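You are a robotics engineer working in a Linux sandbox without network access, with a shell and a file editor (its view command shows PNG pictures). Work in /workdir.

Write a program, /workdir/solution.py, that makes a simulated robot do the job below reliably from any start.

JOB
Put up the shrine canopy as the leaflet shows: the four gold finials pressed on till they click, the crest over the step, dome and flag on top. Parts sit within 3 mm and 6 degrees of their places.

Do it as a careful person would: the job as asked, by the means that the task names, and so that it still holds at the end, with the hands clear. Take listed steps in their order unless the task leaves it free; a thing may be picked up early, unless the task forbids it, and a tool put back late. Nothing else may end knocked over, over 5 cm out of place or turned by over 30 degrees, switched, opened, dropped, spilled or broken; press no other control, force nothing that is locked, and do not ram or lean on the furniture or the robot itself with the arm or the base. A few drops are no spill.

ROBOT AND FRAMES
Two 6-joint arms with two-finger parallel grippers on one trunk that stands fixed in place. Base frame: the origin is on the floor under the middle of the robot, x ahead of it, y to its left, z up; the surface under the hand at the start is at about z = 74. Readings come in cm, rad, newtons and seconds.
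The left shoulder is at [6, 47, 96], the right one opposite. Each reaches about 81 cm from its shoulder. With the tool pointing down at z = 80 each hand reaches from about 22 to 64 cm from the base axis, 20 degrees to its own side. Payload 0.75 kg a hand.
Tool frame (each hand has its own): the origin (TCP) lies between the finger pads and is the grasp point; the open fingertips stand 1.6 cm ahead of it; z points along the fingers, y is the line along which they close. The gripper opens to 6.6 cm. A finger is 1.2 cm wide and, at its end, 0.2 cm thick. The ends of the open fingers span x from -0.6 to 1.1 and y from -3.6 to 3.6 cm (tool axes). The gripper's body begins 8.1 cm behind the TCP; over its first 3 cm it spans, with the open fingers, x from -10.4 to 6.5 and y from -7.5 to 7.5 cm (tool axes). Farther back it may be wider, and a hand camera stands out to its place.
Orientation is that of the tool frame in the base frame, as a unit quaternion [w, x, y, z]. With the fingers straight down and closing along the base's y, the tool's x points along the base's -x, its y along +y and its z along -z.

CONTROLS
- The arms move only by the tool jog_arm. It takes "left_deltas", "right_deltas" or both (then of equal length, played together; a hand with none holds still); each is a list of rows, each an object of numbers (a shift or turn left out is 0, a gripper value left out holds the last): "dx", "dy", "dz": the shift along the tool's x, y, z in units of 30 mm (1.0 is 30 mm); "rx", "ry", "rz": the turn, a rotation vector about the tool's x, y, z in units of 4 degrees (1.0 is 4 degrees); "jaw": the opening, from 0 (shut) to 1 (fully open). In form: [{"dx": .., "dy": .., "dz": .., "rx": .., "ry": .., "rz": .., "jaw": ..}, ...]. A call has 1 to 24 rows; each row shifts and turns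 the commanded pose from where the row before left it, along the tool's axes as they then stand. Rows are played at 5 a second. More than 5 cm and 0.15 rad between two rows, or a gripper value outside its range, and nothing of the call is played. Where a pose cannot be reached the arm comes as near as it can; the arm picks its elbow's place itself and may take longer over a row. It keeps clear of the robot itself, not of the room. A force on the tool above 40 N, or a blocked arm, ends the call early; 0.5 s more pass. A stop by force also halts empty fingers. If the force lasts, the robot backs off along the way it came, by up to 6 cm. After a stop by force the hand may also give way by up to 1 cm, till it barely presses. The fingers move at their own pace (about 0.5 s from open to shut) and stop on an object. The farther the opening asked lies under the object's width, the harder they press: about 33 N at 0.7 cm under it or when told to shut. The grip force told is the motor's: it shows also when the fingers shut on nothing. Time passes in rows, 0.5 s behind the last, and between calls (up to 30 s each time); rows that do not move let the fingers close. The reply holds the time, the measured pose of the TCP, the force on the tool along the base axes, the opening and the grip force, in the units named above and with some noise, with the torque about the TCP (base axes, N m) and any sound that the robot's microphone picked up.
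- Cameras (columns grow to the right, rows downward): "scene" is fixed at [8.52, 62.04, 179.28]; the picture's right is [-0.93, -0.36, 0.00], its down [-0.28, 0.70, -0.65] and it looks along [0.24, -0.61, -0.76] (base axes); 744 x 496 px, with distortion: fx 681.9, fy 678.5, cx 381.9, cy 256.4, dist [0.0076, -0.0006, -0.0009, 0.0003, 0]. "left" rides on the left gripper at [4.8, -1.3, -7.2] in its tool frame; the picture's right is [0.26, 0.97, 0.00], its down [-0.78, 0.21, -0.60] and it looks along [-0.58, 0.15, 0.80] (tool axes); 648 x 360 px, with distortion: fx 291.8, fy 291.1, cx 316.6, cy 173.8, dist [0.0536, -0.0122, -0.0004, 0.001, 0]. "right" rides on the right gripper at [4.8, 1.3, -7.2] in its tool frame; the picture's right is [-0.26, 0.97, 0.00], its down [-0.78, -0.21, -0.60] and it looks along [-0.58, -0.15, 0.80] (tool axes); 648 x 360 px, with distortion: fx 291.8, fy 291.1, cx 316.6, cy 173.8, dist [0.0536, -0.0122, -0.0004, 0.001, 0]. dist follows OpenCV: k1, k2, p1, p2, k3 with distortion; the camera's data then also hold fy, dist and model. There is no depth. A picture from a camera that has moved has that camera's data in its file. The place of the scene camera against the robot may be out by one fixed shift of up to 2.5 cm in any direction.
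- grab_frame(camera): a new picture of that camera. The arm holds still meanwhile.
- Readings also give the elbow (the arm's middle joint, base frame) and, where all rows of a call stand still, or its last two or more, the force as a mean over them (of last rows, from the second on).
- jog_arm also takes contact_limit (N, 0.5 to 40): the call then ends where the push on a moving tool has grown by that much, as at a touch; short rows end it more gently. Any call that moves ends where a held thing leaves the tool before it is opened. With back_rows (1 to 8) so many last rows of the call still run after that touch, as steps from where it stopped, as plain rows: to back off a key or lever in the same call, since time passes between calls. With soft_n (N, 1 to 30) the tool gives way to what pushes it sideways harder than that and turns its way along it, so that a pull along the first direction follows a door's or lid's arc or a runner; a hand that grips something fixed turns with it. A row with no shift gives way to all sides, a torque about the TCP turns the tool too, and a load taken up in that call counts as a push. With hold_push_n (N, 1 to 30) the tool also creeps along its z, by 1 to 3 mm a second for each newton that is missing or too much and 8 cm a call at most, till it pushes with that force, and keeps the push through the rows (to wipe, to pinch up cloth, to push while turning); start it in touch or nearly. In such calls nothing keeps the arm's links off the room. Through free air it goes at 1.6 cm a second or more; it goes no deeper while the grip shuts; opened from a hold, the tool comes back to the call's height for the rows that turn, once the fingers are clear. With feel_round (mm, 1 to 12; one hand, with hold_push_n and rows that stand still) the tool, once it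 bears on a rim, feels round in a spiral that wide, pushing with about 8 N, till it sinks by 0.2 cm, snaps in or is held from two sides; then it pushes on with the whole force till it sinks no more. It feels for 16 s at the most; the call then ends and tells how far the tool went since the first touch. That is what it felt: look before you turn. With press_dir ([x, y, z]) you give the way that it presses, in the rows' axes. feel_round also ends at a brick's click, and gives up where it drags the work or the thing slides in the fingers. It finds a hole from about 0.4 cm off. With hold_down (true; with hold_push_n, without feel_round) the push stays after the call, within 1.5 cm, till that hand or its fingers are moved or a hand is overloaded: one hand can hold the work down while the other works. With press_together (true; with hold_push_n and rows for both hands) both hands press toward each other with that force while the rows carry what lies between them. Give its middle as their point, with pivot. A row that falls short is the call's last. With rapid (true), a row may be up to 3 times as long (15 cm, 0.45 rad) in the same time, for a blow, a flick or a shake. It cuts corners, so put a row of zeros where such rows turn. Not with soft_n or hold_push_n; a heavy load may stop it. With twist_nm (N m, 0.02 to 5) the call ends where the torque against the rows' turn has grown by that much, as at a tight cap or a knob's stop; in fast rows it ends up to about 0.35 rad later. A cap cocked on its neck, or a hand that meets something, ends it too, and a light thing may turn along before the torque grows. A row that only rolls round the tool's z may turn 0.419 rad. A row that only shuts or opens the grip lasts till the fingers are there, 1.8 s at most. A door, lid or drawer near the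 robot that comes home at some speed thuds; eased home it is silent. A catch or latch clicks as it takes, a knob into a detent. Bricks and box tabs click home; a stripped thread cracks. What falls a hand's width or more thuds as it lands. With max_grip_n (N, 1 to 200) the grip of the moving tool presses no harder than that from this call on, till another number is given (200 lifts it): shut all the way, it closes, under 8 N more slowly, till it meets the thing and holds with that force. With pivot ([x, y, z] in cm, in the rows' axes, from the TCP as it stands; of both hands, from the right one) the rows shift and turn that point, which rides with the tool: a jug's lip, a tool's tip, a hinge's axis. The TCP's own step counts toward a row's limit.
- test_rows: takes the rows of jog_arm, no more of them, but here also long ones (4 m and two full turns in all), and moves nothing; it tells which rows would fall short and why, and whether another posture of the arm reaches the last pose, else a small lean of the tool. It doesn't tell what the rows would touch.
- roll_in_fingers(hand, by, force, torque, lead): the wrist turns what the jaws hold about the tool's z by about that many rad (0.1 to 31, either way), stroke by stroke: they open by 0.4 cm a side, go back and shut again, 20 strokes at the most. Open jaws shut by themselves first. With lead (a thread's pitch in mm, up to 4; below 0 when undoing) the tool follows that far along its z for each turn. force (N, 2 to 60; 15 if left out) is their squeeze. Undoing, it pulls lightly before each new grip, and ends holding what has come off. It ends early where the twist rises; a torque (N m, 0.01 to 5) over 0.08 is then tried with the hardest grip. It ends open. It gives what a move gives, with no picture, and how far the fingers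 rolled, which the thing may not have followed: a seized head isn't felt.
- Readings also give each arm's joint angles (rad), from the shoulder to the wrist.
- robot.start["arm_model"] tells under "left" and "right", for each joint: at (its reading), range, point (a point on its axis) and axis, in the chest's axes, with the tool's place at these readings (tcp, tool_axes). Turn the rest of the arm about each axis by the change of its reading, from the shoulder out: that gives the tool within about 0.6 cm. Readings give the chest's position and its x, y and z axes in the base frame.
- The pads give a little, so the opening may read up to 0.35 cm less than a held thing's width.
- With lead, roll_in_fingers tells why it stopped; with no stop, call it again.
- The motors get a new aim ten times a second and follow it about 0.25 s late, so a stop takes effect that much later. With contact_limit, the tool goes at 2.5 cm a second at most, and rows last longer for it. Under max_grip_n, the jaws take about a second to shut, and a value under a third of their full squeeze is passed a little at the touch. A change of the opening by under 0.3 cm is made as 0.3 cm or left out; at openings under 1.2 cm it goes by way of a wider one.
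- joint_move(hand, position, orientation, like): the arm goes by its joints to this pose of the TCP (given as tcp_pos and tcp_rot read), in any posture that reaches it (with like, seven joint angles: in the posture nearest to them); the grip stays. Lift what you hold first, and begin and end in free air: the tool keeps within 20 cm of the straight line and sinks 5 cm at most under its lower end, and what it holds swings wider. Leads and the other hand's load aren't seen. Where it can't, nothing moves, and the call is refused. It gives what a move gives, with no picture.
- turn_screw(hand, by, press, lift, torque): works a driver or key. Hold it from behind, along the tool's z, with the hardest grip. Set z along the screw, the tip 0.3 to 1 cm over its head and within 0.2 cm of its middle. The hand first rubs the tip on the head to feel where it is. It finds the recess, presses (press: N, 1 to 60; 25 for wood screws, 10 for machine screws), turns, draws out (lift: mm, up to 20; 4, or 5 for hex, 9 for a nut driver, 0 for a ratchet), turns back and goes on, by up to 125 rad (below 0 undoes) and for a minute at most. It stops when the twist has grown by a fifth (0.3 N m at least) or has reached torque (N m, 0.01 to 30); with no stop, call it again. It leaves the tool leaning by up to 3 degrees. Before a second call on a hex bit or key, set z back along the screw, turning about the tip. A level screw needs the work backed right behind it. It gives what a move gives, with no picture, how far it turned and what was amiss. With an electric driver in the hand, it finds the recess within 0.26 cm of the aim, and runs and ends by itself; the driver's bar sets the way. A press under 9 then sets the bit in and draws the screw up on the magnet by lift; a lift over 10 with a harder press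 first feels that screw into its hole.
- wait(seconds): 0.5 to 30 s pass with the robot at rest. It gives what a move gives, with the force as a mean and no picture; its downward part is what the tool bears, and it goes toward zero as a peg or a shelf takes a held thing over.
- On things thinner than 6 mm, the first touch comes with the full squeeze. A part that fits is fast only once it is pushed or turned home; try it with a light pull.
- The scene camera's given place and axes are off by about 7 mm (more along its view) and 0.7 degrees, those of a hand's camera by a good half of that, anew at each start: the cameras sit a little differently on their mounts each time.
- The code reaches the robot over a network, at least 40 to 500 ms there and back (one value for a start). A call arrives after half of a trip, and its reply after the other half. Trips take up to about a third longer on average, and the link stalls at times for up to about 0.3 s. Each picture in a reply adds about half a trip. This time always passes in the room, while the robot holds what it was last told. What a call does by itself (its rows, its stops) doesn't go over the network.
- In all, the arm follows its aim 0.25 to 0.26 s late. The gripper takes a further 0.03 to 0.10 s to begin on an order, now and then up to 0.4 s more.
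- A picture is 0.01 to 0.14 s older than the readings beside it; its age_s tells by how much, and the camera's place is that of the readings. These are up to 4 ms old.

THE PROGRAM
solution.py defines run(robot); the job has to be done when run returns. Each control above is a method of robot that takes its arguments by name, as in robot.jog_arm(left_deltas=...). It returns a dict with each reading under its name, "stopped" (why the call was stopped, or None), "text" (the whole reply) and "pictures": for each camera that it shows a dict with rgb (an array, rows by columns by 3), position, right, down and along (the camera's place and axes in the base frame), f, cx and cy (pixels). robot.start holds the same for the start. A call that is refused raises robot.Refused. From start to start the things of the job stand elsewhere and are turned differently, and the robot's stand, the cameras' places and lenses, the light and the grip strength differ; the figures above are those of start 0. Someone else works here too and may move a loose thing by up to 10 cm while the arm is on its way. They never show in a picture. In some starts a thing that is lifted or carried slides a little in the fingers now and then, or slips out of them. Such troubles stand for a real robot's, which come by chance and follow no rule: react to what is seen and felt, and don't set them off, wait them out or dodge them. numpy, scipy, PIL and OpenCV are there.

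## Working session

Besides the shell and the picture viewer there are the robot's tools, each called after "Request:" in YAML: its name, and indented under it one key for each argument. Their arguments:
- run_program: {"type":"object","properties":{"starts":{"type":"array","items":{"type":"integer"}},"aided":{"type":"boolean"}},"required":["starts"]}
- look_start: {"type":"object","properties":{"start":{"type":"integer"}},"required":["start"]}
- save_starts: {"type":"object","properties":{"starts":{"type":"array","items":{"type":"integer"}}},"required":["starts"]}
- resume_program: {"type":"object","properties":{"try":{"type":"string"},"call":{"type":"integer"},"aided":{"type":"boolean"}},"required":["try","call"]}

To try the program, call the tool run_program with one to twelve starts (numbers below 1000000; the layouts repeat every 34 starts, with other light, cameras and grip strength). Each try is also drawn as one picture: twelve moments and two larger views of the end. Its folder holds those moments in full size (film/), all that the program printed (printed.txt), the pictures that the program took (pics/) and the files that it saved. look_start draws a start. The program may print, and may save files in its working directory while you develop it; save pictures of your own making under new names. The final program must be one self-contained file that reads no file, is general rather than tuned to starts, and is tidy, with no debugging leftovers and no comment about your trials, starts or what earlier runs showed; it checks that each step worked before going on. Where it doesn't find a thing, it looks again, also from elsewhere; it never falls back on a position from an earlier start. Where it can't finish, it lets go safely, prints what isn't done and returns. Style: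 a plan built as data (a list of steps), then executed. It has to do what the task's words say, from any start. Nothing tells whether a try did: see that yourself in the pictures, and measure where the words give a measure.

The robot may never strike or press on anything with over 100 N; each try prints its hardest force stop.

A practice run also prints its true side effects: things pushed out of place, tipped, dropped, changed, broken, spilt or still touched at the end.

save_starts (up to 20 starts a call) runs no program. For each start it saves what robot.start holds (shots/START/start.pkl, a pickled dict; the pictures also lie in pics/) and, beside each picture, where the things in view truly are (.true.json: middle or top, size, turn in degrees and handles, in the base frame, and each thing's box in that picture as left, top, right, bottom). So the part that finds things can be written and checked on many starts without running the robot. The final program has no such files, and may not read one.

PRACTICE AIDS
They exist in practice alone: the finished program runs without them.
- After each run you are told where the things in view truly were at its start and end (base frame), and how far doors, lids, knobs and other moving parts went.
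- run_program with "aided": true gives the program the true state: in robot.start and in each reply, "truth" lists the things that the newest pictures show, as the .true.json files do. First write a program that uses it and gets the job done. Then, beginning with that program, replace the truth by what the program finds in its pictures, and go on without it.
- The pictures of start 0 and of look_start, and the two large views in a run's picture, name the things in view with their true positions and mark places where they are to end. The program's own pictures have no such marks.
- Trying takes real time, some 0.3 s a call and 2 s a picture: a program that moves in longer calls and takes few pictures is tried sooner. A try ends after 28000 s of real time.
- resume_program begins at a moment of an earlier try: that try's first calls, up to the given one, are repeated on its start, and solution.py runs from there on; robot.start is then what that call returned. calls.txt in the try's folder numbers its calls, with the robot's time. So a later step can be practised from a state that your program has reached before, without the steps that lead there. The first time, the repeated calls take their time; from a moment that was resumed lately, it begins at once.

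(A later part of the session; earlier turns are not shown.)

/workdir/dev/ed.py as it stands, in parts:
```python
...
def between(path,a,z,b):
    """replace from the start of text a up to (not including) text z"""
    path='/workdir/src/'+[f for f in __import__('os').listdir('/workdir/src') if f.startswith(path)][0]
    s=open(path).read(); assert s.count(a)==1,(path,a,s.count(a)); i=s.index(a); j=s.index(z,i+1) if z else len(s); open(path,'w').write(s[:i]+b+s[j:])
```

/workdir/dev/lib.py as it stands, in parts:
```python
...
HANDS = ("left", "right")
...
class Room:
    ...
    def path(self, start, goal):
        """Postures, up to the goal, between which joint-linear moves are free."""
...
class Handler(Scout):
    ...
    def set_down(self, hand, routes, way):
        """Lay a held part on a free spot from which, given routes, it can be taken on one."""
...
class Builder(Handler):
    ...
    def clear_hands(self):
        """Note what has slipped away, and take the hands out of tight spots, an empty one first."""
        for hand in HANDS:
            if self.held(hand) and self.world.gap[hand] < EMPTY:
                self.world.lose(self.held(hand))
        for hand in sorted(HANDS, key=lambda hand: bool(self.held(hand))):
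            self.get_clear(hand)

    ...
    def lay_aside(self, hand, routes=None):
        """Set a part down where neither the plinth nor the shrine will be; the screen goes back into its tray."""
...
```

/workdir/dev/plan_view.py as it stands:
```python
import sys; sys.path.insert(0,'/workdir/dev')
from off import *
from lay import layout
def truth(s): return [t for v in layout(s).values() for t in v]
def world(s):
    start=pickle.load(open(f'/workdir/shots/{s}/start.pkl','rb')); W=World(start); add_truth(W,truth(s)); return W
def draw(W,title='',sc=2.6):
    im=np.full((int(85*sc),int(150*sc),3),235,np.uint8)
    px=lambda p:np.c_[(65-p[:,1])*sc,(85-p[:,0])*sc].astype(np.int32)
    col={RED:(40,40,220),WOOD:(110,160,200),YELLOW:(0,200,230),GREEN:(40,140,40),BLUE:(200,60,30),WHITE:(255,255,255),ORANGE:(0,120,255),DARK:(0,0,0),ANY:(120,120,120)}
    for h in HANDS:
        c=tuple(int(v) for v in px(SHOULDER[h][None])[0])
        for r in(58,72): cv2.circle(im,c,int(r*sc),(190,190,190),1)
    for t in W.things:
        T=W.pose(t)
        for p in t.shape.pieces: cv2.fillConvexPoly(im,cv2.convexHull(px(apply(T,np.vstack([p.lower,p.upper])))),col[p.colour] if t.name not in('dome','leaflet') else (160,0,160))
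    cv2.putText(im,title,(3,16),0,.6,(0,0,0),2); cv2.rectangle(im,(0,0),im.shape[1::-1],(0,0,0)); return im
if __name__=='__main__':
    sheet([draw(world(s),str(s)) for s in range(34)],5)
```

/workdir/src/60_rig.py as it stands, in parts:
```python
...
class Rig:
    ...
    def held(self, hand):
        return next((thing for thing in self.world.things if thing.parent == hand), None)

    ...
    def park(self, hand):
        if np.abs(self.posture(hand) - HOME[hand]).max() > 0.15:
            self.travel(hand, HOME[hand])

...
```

```bash
cd /workdir && cat dev/ed.py && cat src/90_job.py && cat src/95_plan.py
```

```text
def sub(path,a,b):
    path='/workdir/src/'+[f for f in __import__('os').listdir('/workdir/src') if f.startswith(path)][0]
    s=open(path).read(); assert s.count(a)==1,(path,a,s.count(a)); open(path,'w').write(s.replace(a,b))
def between(path,a,z,b):
    """replace from the start of text a up to (not including) text z"""
    path='/workdir/src/'+[f for f in __import__('os').listdir('/workdir/src') if f.startswith(path)][0]
    s=open(path).read(); assert s.count(a)==1,(path,a,s.count(a)); i=s.index(a); j=s.index(z,i+1) if z else len(s); open(path,'w').write(s[:i]+b+s[j:])
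# ---------------------------------------------------------------- the job

class Builder(Handler):
    """The steps of the job. A step that is done already does nothing, so the plan can be begun anew."""

    drawn, tray_home = False, None

    def clear_hands(self):
        """Note what has slipped away, and take the hands out of tight spots, an empty one first."""
        for hand in HANDS:
            if self.held(hand) and self.world.gap[hand] < EMPTY:
                self.world.lose(self.held(hand))
        for hand in sorted(HANDS, key=lambda hand: bool(self.held(hand))):
            self.get_clear(hand)

    def recover(self, trouble):
        """Get the hands clear, and bring the model back in line with the table."""
        world = self.world
        self.clear_hands()
        doubted = self.vouched = trouble.thing if isinstance(trouble, Astray) else None
        if doubted and doubted.parent in HANDS:
            if not self.confirm(doubted):
                self.lay_aside(doubted.parent)
        elif doubted and not doubted.lost:
            if doubted.parent is not None:
                world.loosen(doubted, SHAKEN)
            for thing in dict.fromkeys((doubted.root, doubted)):
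                self.find(thing)
        for thing in world.things:
            if self.surveyed and thing.lost and thing.parent is None:
                self.find(thing)

    def lay_aside(self, hand, routes=None):
        """Set a part down where neither the plinth nor the shrine will be; the screen goes back into its tray."""
        world, part = self.world, self.held(hand)
        if part.name == "screen":
            self.seat(part, Place(world.named("parts tray"), SCREEN_SLOT, SYMMETRY["screen"]), np.eye(4))
        elif world.named("roof").seat is not None:
            self.set_down(hand, routes, [])
        else:
            self.set_down(hand, routes, [world.named("plinth").pose] if self.drawn else self.plinth_way())

    def free_hands(self):
        for hand in filter(self.held, HANDS):
            self.lay_aside(hand)

    def seating_turn(self, hand, part, place):
        """The turn of the held part under which this hand can seat it best, and the cost."""
        costs = access(hand, part.name, place.needed(self.world, part), place.turns @ inv(part.pose),
                       np.full(len(place.turns), self.width[hand] + 0.1), self.obstacles([part]))
        return place.turns[costs.argmin()], costs.min()

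    def take(self, parts, routes):
        """Pick up one of some like parts for a route or, if none allows that, in any way."""
        for _ in range(5):
            self.free_hands()
            cost, hand, part, *grasp = self.choose(parts, routes)
            if np.isinf(cost) or len(self.failed[hand]) > 1:
                cost, hand, part, *grasp = self.choose(parts, dict.fromkeys(HANDS, grasps_of(part.name).costs))
            if np.isfinite(cost):
                with suppress(NoWay):
                    return self.pick(hand, part, *grasp)
            elif part.parent is None:
                self.find(part)
                self.pull_nearer(part)
        raise NoWay(f"no hand can take the {part.name}")

    def fetch(self, parts, place):
        """Get one of some like parts into a hand that can seat it; returns it and its turn."""
        routes, passes = self.routes(parts[0], place), 0
        for _ in range(10):
            part = next((part for part in parts if part.parent in HANDS), None)
            if part is None:
                on_base, on_table = ([part for part in parts if part.parent is on] for on in (place.base, None))
                self.take(on_base or on_table or parts, routes)
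                continue
            hand = part.parent
            spin, cost = self.seating_turn(hand, part, place)
            cost += self.setbacks[hand]
            if cost > 12 and passes < 3 and self.hand_over(hand, part, routes, cost):
                passes += 1
            elif np.isfinite(cost):
                return part, spin
            else:
                self.setbacks[hand] += 3
                routes, passes = self.routes(part, place), 0
                self.lay_aside(hand, routes)
        raise NoWay(f"found no grasp in which the {parts[0].name} can be seated")

    def offset(self, part, place):
        """The twist from a place to a part, under the turn that fits best; both faces of a plate look alike."""
        turns = SYMMETRY["railing"] if part.name in PLATES else place.turns
        off = inv(self.world.pose(place.base) @ place.seat @ turns) @ self.world.pose(part)
        return to_twist(off[off[:, 0, 0].argmax()]) * (1, 1, 1, 1, 1, part.name not in TURNED)

    def sits(self, part, place):
        off = self.offset(part, place)
        if part.name == "finial":
            return norm(off[:3] - (0, 0, CLICK)) < 0.45 and norm(off[3:]) < 10 * DEG
        off[3] *= 0.6 if part.name == "screen" else 1
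        return norm(off[:3]) < 0.28 and norm(off[3:]) < (4 if part.name == "flag" else 5) * DEG

    def bring(self, parts, place):
        part, spin = self.fetch(parts, place)
        self.seat(part, place, spin)

    def seat(self, part, place, spin):
        """Seat a held part at a place, under a turn, and see that it sits there."""
        world = self.world
        hand, seat = part.parent, place.seat if part.name in TURNED else place.seat @ spin
        seating, snaps = Seating(self, hand, part, place.base, place.seat @ spin), self.snaps
        self.setbacks[hand] += 2
        seating.run()
        self.setbacks.clear()
        if part.name == "finial" and self.snaps == snaps:
            self.press(hand, seating.seated(), PUSHES)
        else:
            self.relax(hand)
        rise = 0.06 + abs(seating.still_to_go()) / 2 + CLICK * (part.name == "finial")
        loose = spread(0.08, rise, 2, 4 if part.name == "flag" else 1)
        part.fast = self.snaps > snaps and part.name == "finial"
        world.put(part, seat, place.base, SEATED if part.fast else loose)
        self.let_go(hand)
        self.back_off(hand)
        self.look(hand, OTHER[hand])
        if not part.fast and (part.name in PLAY or not self.shows(part, 0.6) or not self.sits(part, place)):
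            self.find(part)
        if not self.sits(part, place):
            raise Trouble(f"the {part.name} does not sit in its place")
        self.vouched = None

    def fit(self, name, base, seat):
        """Fill a seat of the shrine, unless a part sits in it already."""
        world, place = self.world, Place(self.world.named(base), seat, SYMMETRY[name])
        parts = [thing for thing in world.things if thing.name == name]
        while not any(part.seat is seat for part in parts):
            part = next((part for part in parts if part.parent not in HANDS and self.sits(part, place)), None)
            if part is None:
                self.bring([part for part in parts if part.seat is None and not part.fast], place)
                continue
            if part.parent is not place.base:
                pose = inv(world.pose(place.base)) @ world.pose(part)
                if name in TURNED:  # A round part is taken to face as its base does; the flag's seat goes by that.
                    pose = pose @ turn(2, -heading(pose[:, 0]))
                world.put(part, pose, place.base, SEATED)
            part.seat = seat

    def best_hand(self, part, tools, gaps, extra=0):
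        """The hand, and which of some tool poses, to work on a part with the finger tips."""
        obstacles = self.obstacles([part])
        costs = {hand: access(hand, part.name, np.eye(4), tools, gaps, obstacles) + strain(hand, tools)
                 + extra + self.setbacks[hand] for hand in HANDS}
        hand = min(HANDS, key=lambda hand: costs[hand].min())
        if np.isinf(costs[hand].min()):
            raise NoWay(f"no hand can get at the {part.name}")
        self.setbacks[hand] += 2
        self.park(OTHER[hand])
        return hand, costs[hand].argmin()

    def set_upright(self, screen, place):
        """Centre the top of the screen between the finger tips, without squeezing it."""
        tools = place.needed(self.world, screen) @ ASTRIDE
        hand, index = self.best_hand(screen, tools, np.full(len(tools), SWAY))
        self.reach_for(hand, place.base, place.seat @ ASTRIDE[index], SWAY)
        self.jaws(hand, 0.8 + 1.4 * abs(ASTRIDE[index, 1, 2]))
        self.jaws(hand, opening(SWAY))
        self.world.put(screen, place.seat, place.base, SEATED)
        self.back_off(hand)

    def check_screen(self, base, seat):
        """Before the roof goes on, see whether a pillar has tipped the screen in its slot, and put that right."""
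        world, screen, roof = self.world, self.world.named("screen"), self.world.named("roof")
        place = Place(world.named(base), seat, SYMMETRY["screen"])
        if roof.parent is not None or roof.pose[2, 3] > TABLE + PILLAR_TOP:
            return
        with suppress(NoWay):
            for tries_left in (3, 2, 1, 0):
                world.put(screen, screen.pose, screen.parent, KNOCKED)
                self.find(screen)
                if not tries_left or not self.sits(screen, place) or abs(self.offset(screen, place)[3]) < 2.2 * DEG:
                    break
                self.set_upright(screen, place)
        self.setbacks.clear()
        self.fit("screen", base, seat)

    def press_shoulder(self, part):
        """Press on a finial's shoulder with the finger tips."""
        tools = self.world.pose(part) @ ON_SHOULDER
        hand, index = self.best_hand(part, tools, np.full(len(tools), KNOB), 15 * lean_of(tools @ DOWN) ** 2)
        tool = ON_SHOULDER[index]
        self.reach_for(hand, part, shift(0, 0, 0.3) @ tool, KNOB)
        self.jaws(hand, KNOB)
        part.fast = self.press(hand, self.world.pose(part) @ tool, PUSHES)
        self.jaws(hand, opening(KNOB))
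        self.back_off(hand)

    def press_home(self, seat):
        """Press a finial that gave no snap again, until it gives one or is seen to be down."""
        part = next(thing for thing in self.world.things if thing.seat is seat)
        place = Place(part.parent, seat, SYMMETRY[part.name])
        for allowed in (0.06, 0.1, 0.14, 0.18):
            if not part.fast:
                self.press_shoulder(part)
                self.world.put(part, seat, place.base, SEATED if part.fast else spread(0.05, CLICK, 2, 1))
            if not part.fast:
                self.find(part)
                if not self.sits(part, place):
                    raise Trouble("the finial has come off")
                part.fast = self.offset(part, place)[2] < allowed
        if not part.fast:
            raise Trouble("the finial does not snap home")
        part.seat = seat
        self.setbacks.clear()

    def plinth_way(self):
        """Poses of the plinth from where it is to where both arms reach it well, clear of the trays."""
        world, plinth = self.world, self.world.named("plinth")
        trays = Scene(world.placed(world.named(name) for name in BOARDS[:2]))
        goals = shift(max(33.0, world.trays_x() - 11), np.arange(-45, 20), TABLE) @ turn(2, -90 * DEG)
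        ways = np.array([[between(plinth.pose, goal, share) for share in np.linspace(0, 1, 8)] for goal in goals])
        room = trays.room(carried(shape_balls(plinth.shape), ways))
        tight = np.maximum(0, np.minimum(0.5, room[:, 0]) - room.min(1)) + np.maximum(0, 1.5 - room[:, -1])
        return ways[(np.abs(goals[:, 1, 3]) + 20 * tight).argmin()]

    def clear_way(self, name, height):
        """Move the dome or the flag if it is in the plinth's way or, after that, would end up behind the shrine."""
        world, thing = self.world, self.world.named(name)
        if any(other.seat is not None for other in world.things):
            return
        way = self.plinth_way()
        routes = self.routes(thing, Place(None, way[-1] @ shift(0, 0, height), SYMMETRY[name]))
        if thing.parent not in HANDS:
            swept = Scene([(SHAPES["plinth"], pose) for pose in way])
            if (self.route_cost(thing, world.pose(thing), routes, way) < 14 if self.drawn
                    else thing.parent or swept.room(carried(shape_balls(thing.shape), thing.pose)) > 2.5):
                return
        if name == "dome" and thing.parent is None and self.stow_dome(thing):
            return
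        if thing.parent not in HANDS:
            self.take([thing], dict.fromkeys(HANDS, grasps_of(name).costs))
        self.lay_aside(thing.parent, routes)

    def stow_dome(self, dome):
        """Put the dome into its hole in the roof's tray, if that is free and within reach; tell whether it was."""
        world, roof = self.world, self.world.named("roof")
        hole = Place(world.named("roof tray"), shift(*DOME_HOLE, TRAY_TOP), SYMMETRY["dome"])
        self.find(roof)
        room = Scene(world.placed([roof])).room(carried(shape_balls(dome.shape), hole.needed(world, dome)))
        if room < 0.3 or self.choose([dome], self.routes(dome, hole))[0] >= 14:
            return False
        self.bring([dome], hole)
        return True

    def draw_plinth(self):
        plinth = self.world.named("plinth")
        goal = self.plinth_way()[-1]
        for _ in range(5):
            if apart_by(plinth.pose, goal) < (4.5 if self.drawn else 1.8):
                self.drawn = True
                return
            self.free_hands()
            self.draw(plinth, goal, [t for t in self.world.family(plinth) if t.name in ("plinth", "railing", "screen")])
        raise Trouble("the plinth does not come nearer")

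    def draw_tray(self, goal):
        tray = self.world.named("parts tray")
        self.free_hands()
        self.draw(tray, goal, [thing for thing in self.world.family(tray) if thing.name == "railing"])

    def reach_screen(self, base, seat):
        """Draw the parts tray towards the left arm until that can take the screen."""
        world, tray, screen = self.world, self.world.named("parts tray"), self.world.named("screen")
        place = Place(world.named(base), seat, SYMMETRY["screen"])
        while screen.parent is tray and self.choose([screen], self.routes(screen, place))[0] > 12:
            self.tray_home = tray.pose if self.tray_home is None else self.tray_home
            if apart_by(tray.pose, self.tray_home) > 11:
                return
            self.draw_tray(shift(*3.4 * unit(SHOULDER["left"][:2] - world.pose(screen)[:2, 3]), 0) @ tray.pose)

    def return_tray(self):
        tray = self.world.named("parts tray")
        for _ in range(4):
            if self.tray_home is None or norm((tray.pose - self.tray_home)[:2, 3]) < 3.8:
                self.tray_home = None
                return
            self.draw_tray(between(self.tray_home, tray.pose, 2.5 / apart_by(tray.pose, self.tray_home)))
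        raise Trouble("the tray does not go back")

    def inspect(self):
        """Look the shrine over from both sides, and take the hands clear of it."""
        world, flag = self.world, self.world.named("flag")
        places = {part: Place(part.parent, part.seat, SYMMETRY[part.name]) for part in (world.named("crest"), flag)}
        for hand in HANDS:
            self.park(OTHER[hand])
            self.watch(hand, flag, hand, stay=np.inf)
            self.look(hand)
            if self.relocate(flag):
                raise Astray(flag)
            self.insist(*map(world.named, ("plinth", "roof", "crest", "dome", "flag")))
        for part, place in places.items():
            if not self.sits(part, place):
                part.seat = None
                raise Trouble(f"the {part.name} has shifted")
        for hand in HANDS:
            self.park(hand)

    def give_up(self):
        """Let go of all that is held, on the table if there is no better place, and take the hands clear."""
        for attempt, hand in product(range(4), HANDS):
            with suppress(Trouble):
                if self.held(hand) and self.world.gap[hand] < EMPTY:
                    self.world.lose(self.held(hand))
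                self.get_clear(hand)
                if self.held(hand):
                    self.set_down(hand, None, []) if attempt else self.lay_aside(hand)
            with suppress(Trouble):
                self.park(hand)


def on_plinth(x, y, yaw=0):
    return "plinth", shift(x, y, PLINTH_TOP) @ turn(2, yaw * DEG)


def finial_steps(corner, x, y):
    seat = shift(x, y, ROOF_TOP)
    return [(f"{corner} finial", Builder.fit, ("finial", "roof", seat)),
            (f"press the {corner} finial home", Builder.press_home, (seat,))]


ROOF_SEAT = PLINTH_TOP + PILLAR_TOP
BACK = on_plinth(0, 5.9)
CLEAR_WAY = [
    ("get the flag out of the way", Builder.clear_way, ("flag", ROOF_SEAT + HUB_TOP + DOME_TOP)),
    ("get the dome out of the way", Builder.clear_way, ("dome", ROOF_SEAT + HUB_TOP)),
]
PLAN = [
    ("find the parts", Builder.survey, ()),
    *CLEAR_WAY,
    ("draw the plinth within reach", Builder.draw_plinth, ()),
    *CLEAR_WAY,
    ("bring the screen within reach", Builder.reach_screen, BACK),
    ("back screen", Builder.fit, ("screen", *BACK)),
    ("put the tray back", Builder.return_tray, ()),
    ("right railing", Builder.fit, ("railing", *on_plinth(7.4, 0, 90))),
    ("left railing", Builder.fit, ("railing", *on_plinth(-7.4, 0, 90))),
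    ("back right pillar", Builder.fit, ("pillar", *on_plinth(7.4, 5.9))),
    ("back left pillar", Builder.fit, ("pillar", *on_plinth(-7.4, 5.9))),
    ("front right pillar", Builder.fit, ("pillar", *on_plinth(7.4, -5.9))),
    ("front left pillar", Builder.fit, ("pillar", *on_plinth(-7.4, -5.9))),
    ("see that the screen is still upright", Builder.check_screen, BACK),
    ("roof", Builder.fit, ("roof", "plinth", shift(0, 0, ROOF_SEAT))),
    *finial_steps("back right", 7.4, 5.9),
    *finial_steps("front right", 7.4, -5.9),
    *finial_steps("back left", -7.4, 5.9),
    *finial_steps("front left", -7.4, -5.9),
    ("crest", Builder.fit, ("crest", "roof", shift(0, -6.8, ROOF_TOP))),
    ("dome", Builder.fit, ("dome", "roof", shift(0, 0, HUB_TOP))),
    ("flag", Builder.fit, ("flag", "dome", shift(0, 0, DOME_TOP))),
    ("look the shrine over", Builder.inspect, ()),
]
ATTEMPTS = 8


def run(robot):
    """Go through the plan. After a trouble, sort things out and go through it again, which skips what is done."""
    builder, failures, trouble, at = Builder(robot), Counter(), None, 0
    while failures[at] < ATTEMPTS:
        try:
            if trouble:
                builder.recover(trouble)
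            for at, (_, action, arguments) in enumerate(PLAN):
                action(builder, *arguments)
            print("The shrine canopy is up.")
            return
        except (Trouble, ValueError) as new:  # A fit or a search with nothing to go by raises a ValueError.
            print(f"{PLAN[at][0]}: {new}")
            failures[at] += 1
            trouble = new
    builder.give_up()
    print("Not done:", ", ".join(title for title, _, _ in PLAN[at:]))
```

```bash
cd /workdir && python3 - <<'E'
import sys; sys.path.insert(0,'dev')
from ed import *
between('90','        for attempt, hand in product(range(4), HANDS):',None,'''        for attempt, hand in product(range(4), HANDS):
            with suppress(Trouble):
                self.clear_hands()
                if self.held(hand) and attempt:
                    self.set_down(hand, None, [])
                elif self.held(hand):
                    self.lay_aside(hand)
                self.park(hand)


''')
E
bash dev/build.sh && cat src/60_rig.py
```

```text
# ---------------------------------------------------------------- moving the arms

DOWN = np.diag([-1.0, 1.0, -1.0, 1.0])
HOME = {hand: inverse(hand, shift(SHOULDER[hand] + (20, 0, 12)) @ DOWN)[0] for hand in HANDS}
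ARM_BASE = Shape(box(-16, 9, -11, 11, -24, -13, ROBOT, "blank") + box(-6, 6, -6, 6, -13, 6, ROBOT, "blank"))
TRUNK = Shape(box(0, 16.5, -47, 47, TABLE, 89.5, ROBOT, "blank"))
BASES = [(ARM_BASE, shift(SHOULDER[hand])) for hand in HANDS] + [(TRUNK, np.eye(4))]
# The joint that carries each mass, the place of the mass in that joint's frame, and the mass in kg.
MASSES = ((1, 0.55 * UPPER_ARM, 0.8), (2, (0, 0, 12), 0.35), (3, (0, 0, -5), 0.45), (5, (0, 0, 8), 0.8))
COMPLIANCE = np.array([3.6, 3.8, 2.2, 10, 7, 20]) / 1000  # rad per N m
FULL_GAP = 6.6
BENT = 1.15  # An elbow that is bent farther than this is well clear of locking.


def friction_band(hand, joints):
    """Middle and half width of the band, beyond its aim, in which each joint comes to rest."""
    frames, torque = links(hand, joints), np.zeros(6)
    for link, centre, mass in MASSES:
        point = apply(frames[link], [centre])[0]
        for k in range(link + 1):
            torque[k] += np.cross(point - frames[k][:3, 3], (0, 0, -0.0981 * mass)) @ frames[k][:3, JOINT_AXES[k]]
    torque *= MIRROR[hand]
    middle = np.array([0, 2.5, 0, 0, 0, 0]) + torque * (0, 2.9, 1.5, 10, 9, 0)
    half = np.array([2.1, 8.6, 6.0, 2.5, 3.5, 2.0]) + np.abs(torque) * (0, 1.5, 0, 0, 0, 0)
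    return middle / 1000, half / 1000


def wind_up(hand, joints, push):
    """How far the aim has to lie beyond each joint for the tool to push straight down with a force."""
    force = -push * forward(hand, joints)[2, :3]
    return COMPLIANCE * (force @ jacobian(hand, joints)[:3]) / 100


def rows_between(start, goal):
    """Rows for jog_arm, none of them longer than one of its units."""
    units = np.repeat([3.0, 4 * DEG], 3)
    count = int(norm(to_twist(inv(start) @ goal) / units)) + 1
    poses = [between(start, goal, k / count) for k in range(count + 1)]
    return [dict(zip(("dx", "dy", "dz", "rx", "ry", "rz"), (to_twist(inv(a) @ b) / units).tolist()))
            for a, b in zip(poses, poses[1:])]


class Rig:
    """The robot's controls, in terms of true poses in the model."""

    def __init__(self, robot):
        self.robot, self.world = robot, World(robot.start)
        self.aim, self.reply = dict(self.world.joints), robot.start
        self.backdrop, self.snaps = shift(52, 0, TABLE), 0
        self.view, self.sights, self.vouched = None, [], None

    def call(self, control, **arguments):
        try:
            reply = getattr(self.robot, control)(**arguments)
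        except self.robot.Refused as refusal:
            raise NoWay(f"{control} was refused: {refusal}") from None
        self.world.read(reply)
        self.reply = reply
        self.snaps += "snap" in str(reply.get("heard"))
        if reply["stopped"] or "out of reach" in reply["text"]:
            self.aim = dict(self.world.joints)
            raise Trouble(reply["stopped"] or "an arm fell short of its aim")

    def posture(self, hand):
        return self.world.joints[hand] + self.world.errors[hand][0]

    def held(self, hand):
        return next((thing for thing in self.world.things if thing.parent == hand), None)

    def obstacles(self, without):
        """All that is in the way but the arms and some things."""
        world = self.world
        return (world.placed([t for t in world.things if t not in without]) + BASES + [(BACKDROP, self.backdrop)]
                + world.ghosts() + [(UNKNOWN, np.eye(4))] * world.blind())

    def room(self, hand, more=()):
        world, back = self.world, inv(self.world.tool(hand))
        load = [(shape, back @ pose) for shape, pose in world.placed(world.family(hand))]
        placed = self.obstacles(world.family(hand)) + world.robot_shapes(OTHER[hand]) + list(more)
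        return Room(hand, placed, world.gap[hand], load)

    def aims(self, hand, postures):
        """Aims that lead through true postures, each after one that takes up the joints' slack."""
        aims, before, aim = [], self.world.joints[hand], self.aim[hand]
        for joints in np.asarray(postures) - self.world.errors[hand][0]:
            middle, half = friction_band(hand, joints)
            way = np.clip((joints - before) / 0.004, -1, 1)
            lead = way * half - middle + (1 - np.abs(way)) * np.clip(aim - before + middle, -half, half)
            aims.append((before + lead, joints + lead))
            before, aim = joints, joints + lead
        return aims

    def swing(self, hand, aim):
        """Move by the joints, in halves if that is refused.

        Such a move can take a detour that locks an elbow which is nearly straight, so there the same way is jogged.
        """
        start, tool = self.aim[hand], forward(hand, aim)
        widest = np.abs(aim - start).max()
        if min(start[2], aim[2]) > BENT or start[4] * aim[4] < 0.02:
            with suppress(NoWay):
                self.call("joint_move", hand=hand, position=tool[:3, 3].tolist(), like=np.insert(aim, 2, 0).tolist(),
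                          orientation=np.roll(Rotation.from_matrix(tool[:3, :3]).as_quat(), 1).tolist())
                self.aim[hand] = aim
                return
            if widest > 0.2:
                self.swing(hand, (start + aim) / 2)
                self.swing(hand, aim)
                return
        self.play(hand, np.linspace(start, aim, int(widest / 0.12) + 2)[1:], 0)

    def travel(self, hand, goal):
        """Go to a posture on a free path."""
        for posture in self.room(hand).path(self.posture(hand), goal):
            start = self.posture(hand)
            tools = forward(hand, np.array([start, (start + posture) / 2, posture]))[:, :3, 3]
            bulge = tools[1] - (tools[0] + tools[2]) / 2
            parts = 1 + int(max(norm(bulge) / 9, -bulge[2] / 2.5))
            for part in range(1, parts + 1):
                self.swing(hand, self.aims(hand, [start + (posture - start) * part / parts])[0][1])
        self.rest()

    def park(self, hand):
        if np.abs(self.posture(hand) - HOME[hand]).max() > 0.15:
            self.travel(hand, HOME[hand])

    def rest(self):
        self.call("wait", seconds=0.5)

    def play(self, hand, aims, pause=1):
        """Jog through aims, and let the arm come to rest."""
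        tools = forward(hand, np.array([self.aim[hand], *aims]))
        rows = [row for a, b in zip(tools, tools[1:]) for row in rows_between(a, b)] + [{}] * pause
        for first in range(0, len(rows), 24):
            self.call("jog_arm", **{f"{hand}_deltas": rows[first:first + 24]})
        self.aim[hand] = aims[-1]

    def relax(self, hand):
        """Take all push off the tool, and leave it where it is."""
        joints = self.world.joints[hand]
        self.play(hand, [joints - friction_band(hand, joints)[0]])

    def glide(self, hand, goal, step=1.0, pivot=(0, 0, 0), push=0):
        """Take the tool straight to a pose nearby, and push down there; a turn is about a point in its frame."""
        now, lever = self.world.tool(hand), shift(pivot)
        twist = to_twist(inv(now @ lever) @ goal @ lever)
        count = int(max(norm(twist[:3]), norm(twist[3:]) * 20) / step) + 1
        model = inv(now) @ forward(hand, self.posture(hand))
        postures = [self.posture(hand)]
        for share in np.arange(1, count + 1) / count:
            joints, apart = solve(hand, now @ lever @ from_twist(share * twist) @ inv(lever) @ model, postures[-1])
            if apart > 1.2:
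                raise Trouble(f"the {hand} arm cannot follow a straight line there")
            postures.append(joints)
        pairs = self.aims(hand, postures[1:])
        forces = np.linspace(0, push, 1 + (push + 2) // 3)[1:]
        ramp = [pairs[-1][1] + wind_up(hand, postures[-1], force) for force in forces]
        self.play(hand, [pairs[0][0]] + [aim for _, aim in pairs] + ramp, 4 if push else 1)

    def push_on(self, hand):
        return self.reply[f"{hand}_contact_force"][2]

    def press(self, hand, goal, pushes):
        """Push down at a pose, harder each time, until a snap is heard; tell whether one was."""
        before = self.snaps
        with suppress(Trouble):
            for push in pushes:
                self.glide(hand, goal, push=push)
                if self.snaps > before or self.push_on(hand) > 29 or self.world.tool(hand)[2, 3] < goal[2, 3] - 0.6:
                    break
        self.relax(hand)
        return self.snaps > before

    def nudge(self, hand, step):
        """Shift the aim without turning it, which disturbs the arm least."""
        count = int(norm(step) / 0.4) + 1
        tools = shift(np.outer(np.arange(1, count + 1) / count, step)) @ forward(hand, self.aim[hand])
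        aims, apart = solve(hand, tools, self.aim[hand])
        if apart.max() > 1.2:
            raise Trouble(f"the {hand} arm cannot reach on")
        self.play(hand, aims)

    def jaws(self, hand, gap):
        """Open or shut the fingers; after a stop on the way they are told again."""
        rows = {f"{hand}_deltas": [{"jaw": float(np.clip(gap / FULL_GAP, 0, 1))}, {}]}
        try:
            self.call("jog_arm", **rows)
        except Trouble:
            self.call("jog_arm", **rows)

    def look(self, *hands):
        """Take pictures and fit the model to them."""
        world, self.sights = self.world, []
        for hand in hands:
            self.view = View(hand, world.lens[hand], self.robot.grab_frame(camera=hand)["pictures"][hand]["rgb"])
            seen = world.update(self.view)
            for part in filter(None, map(self.held, HANDS)):
                seen.update(follow_in_grip(world, self.view, part, *world.tally(seen, part)))
            self.sights.append(seen)

    def shows(self, thing, enough=0.45):
        """Whether the fullest view of the last look bears out the thing's pose; None if it doesn't tell."""
        matched, expected = max((self.world.tally(seen, thing) for seen in self.sights), key=lambda tally: tally[1])
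        if expected < 14 or 0.3 <= matched / expected <= enough:
            return None
        return bool(matched > enough * expected)

    def insist(self, *things):
        """Raise if the last look speaks against a thing, unless other views have just vouched for it."""
        for thing in things:
            if thing is not self.vouched and self.shows(thing) is False:
                raise Astray(thing)
```

```bash
cd /workdir && (time FAST=1 OMP_NUM_THREADS=1 timeout 550 python3 dev/mock.py 18 2 2>&1 | tail -20)
```

```text
18 cpu 60 85 doR0 DRAW-pl scL15 raL30 raL30 piL30 piL0 piL15 piL0 roR12 fiL30 fiL15 fiL0 fiL0 crR0 doR15 flR120 > OK
2 cpu 13 92 flR90 DOWN DRAW-pl scL30 raL45 raL16 piL45 piL15 piL30 piL15 roR22 fiL45 fiL30 fiL15 fiL0 crR15 doR120 > flR105 > OK
real	1m13.289s
user	1m9.415s
sys	0m3.854s
```

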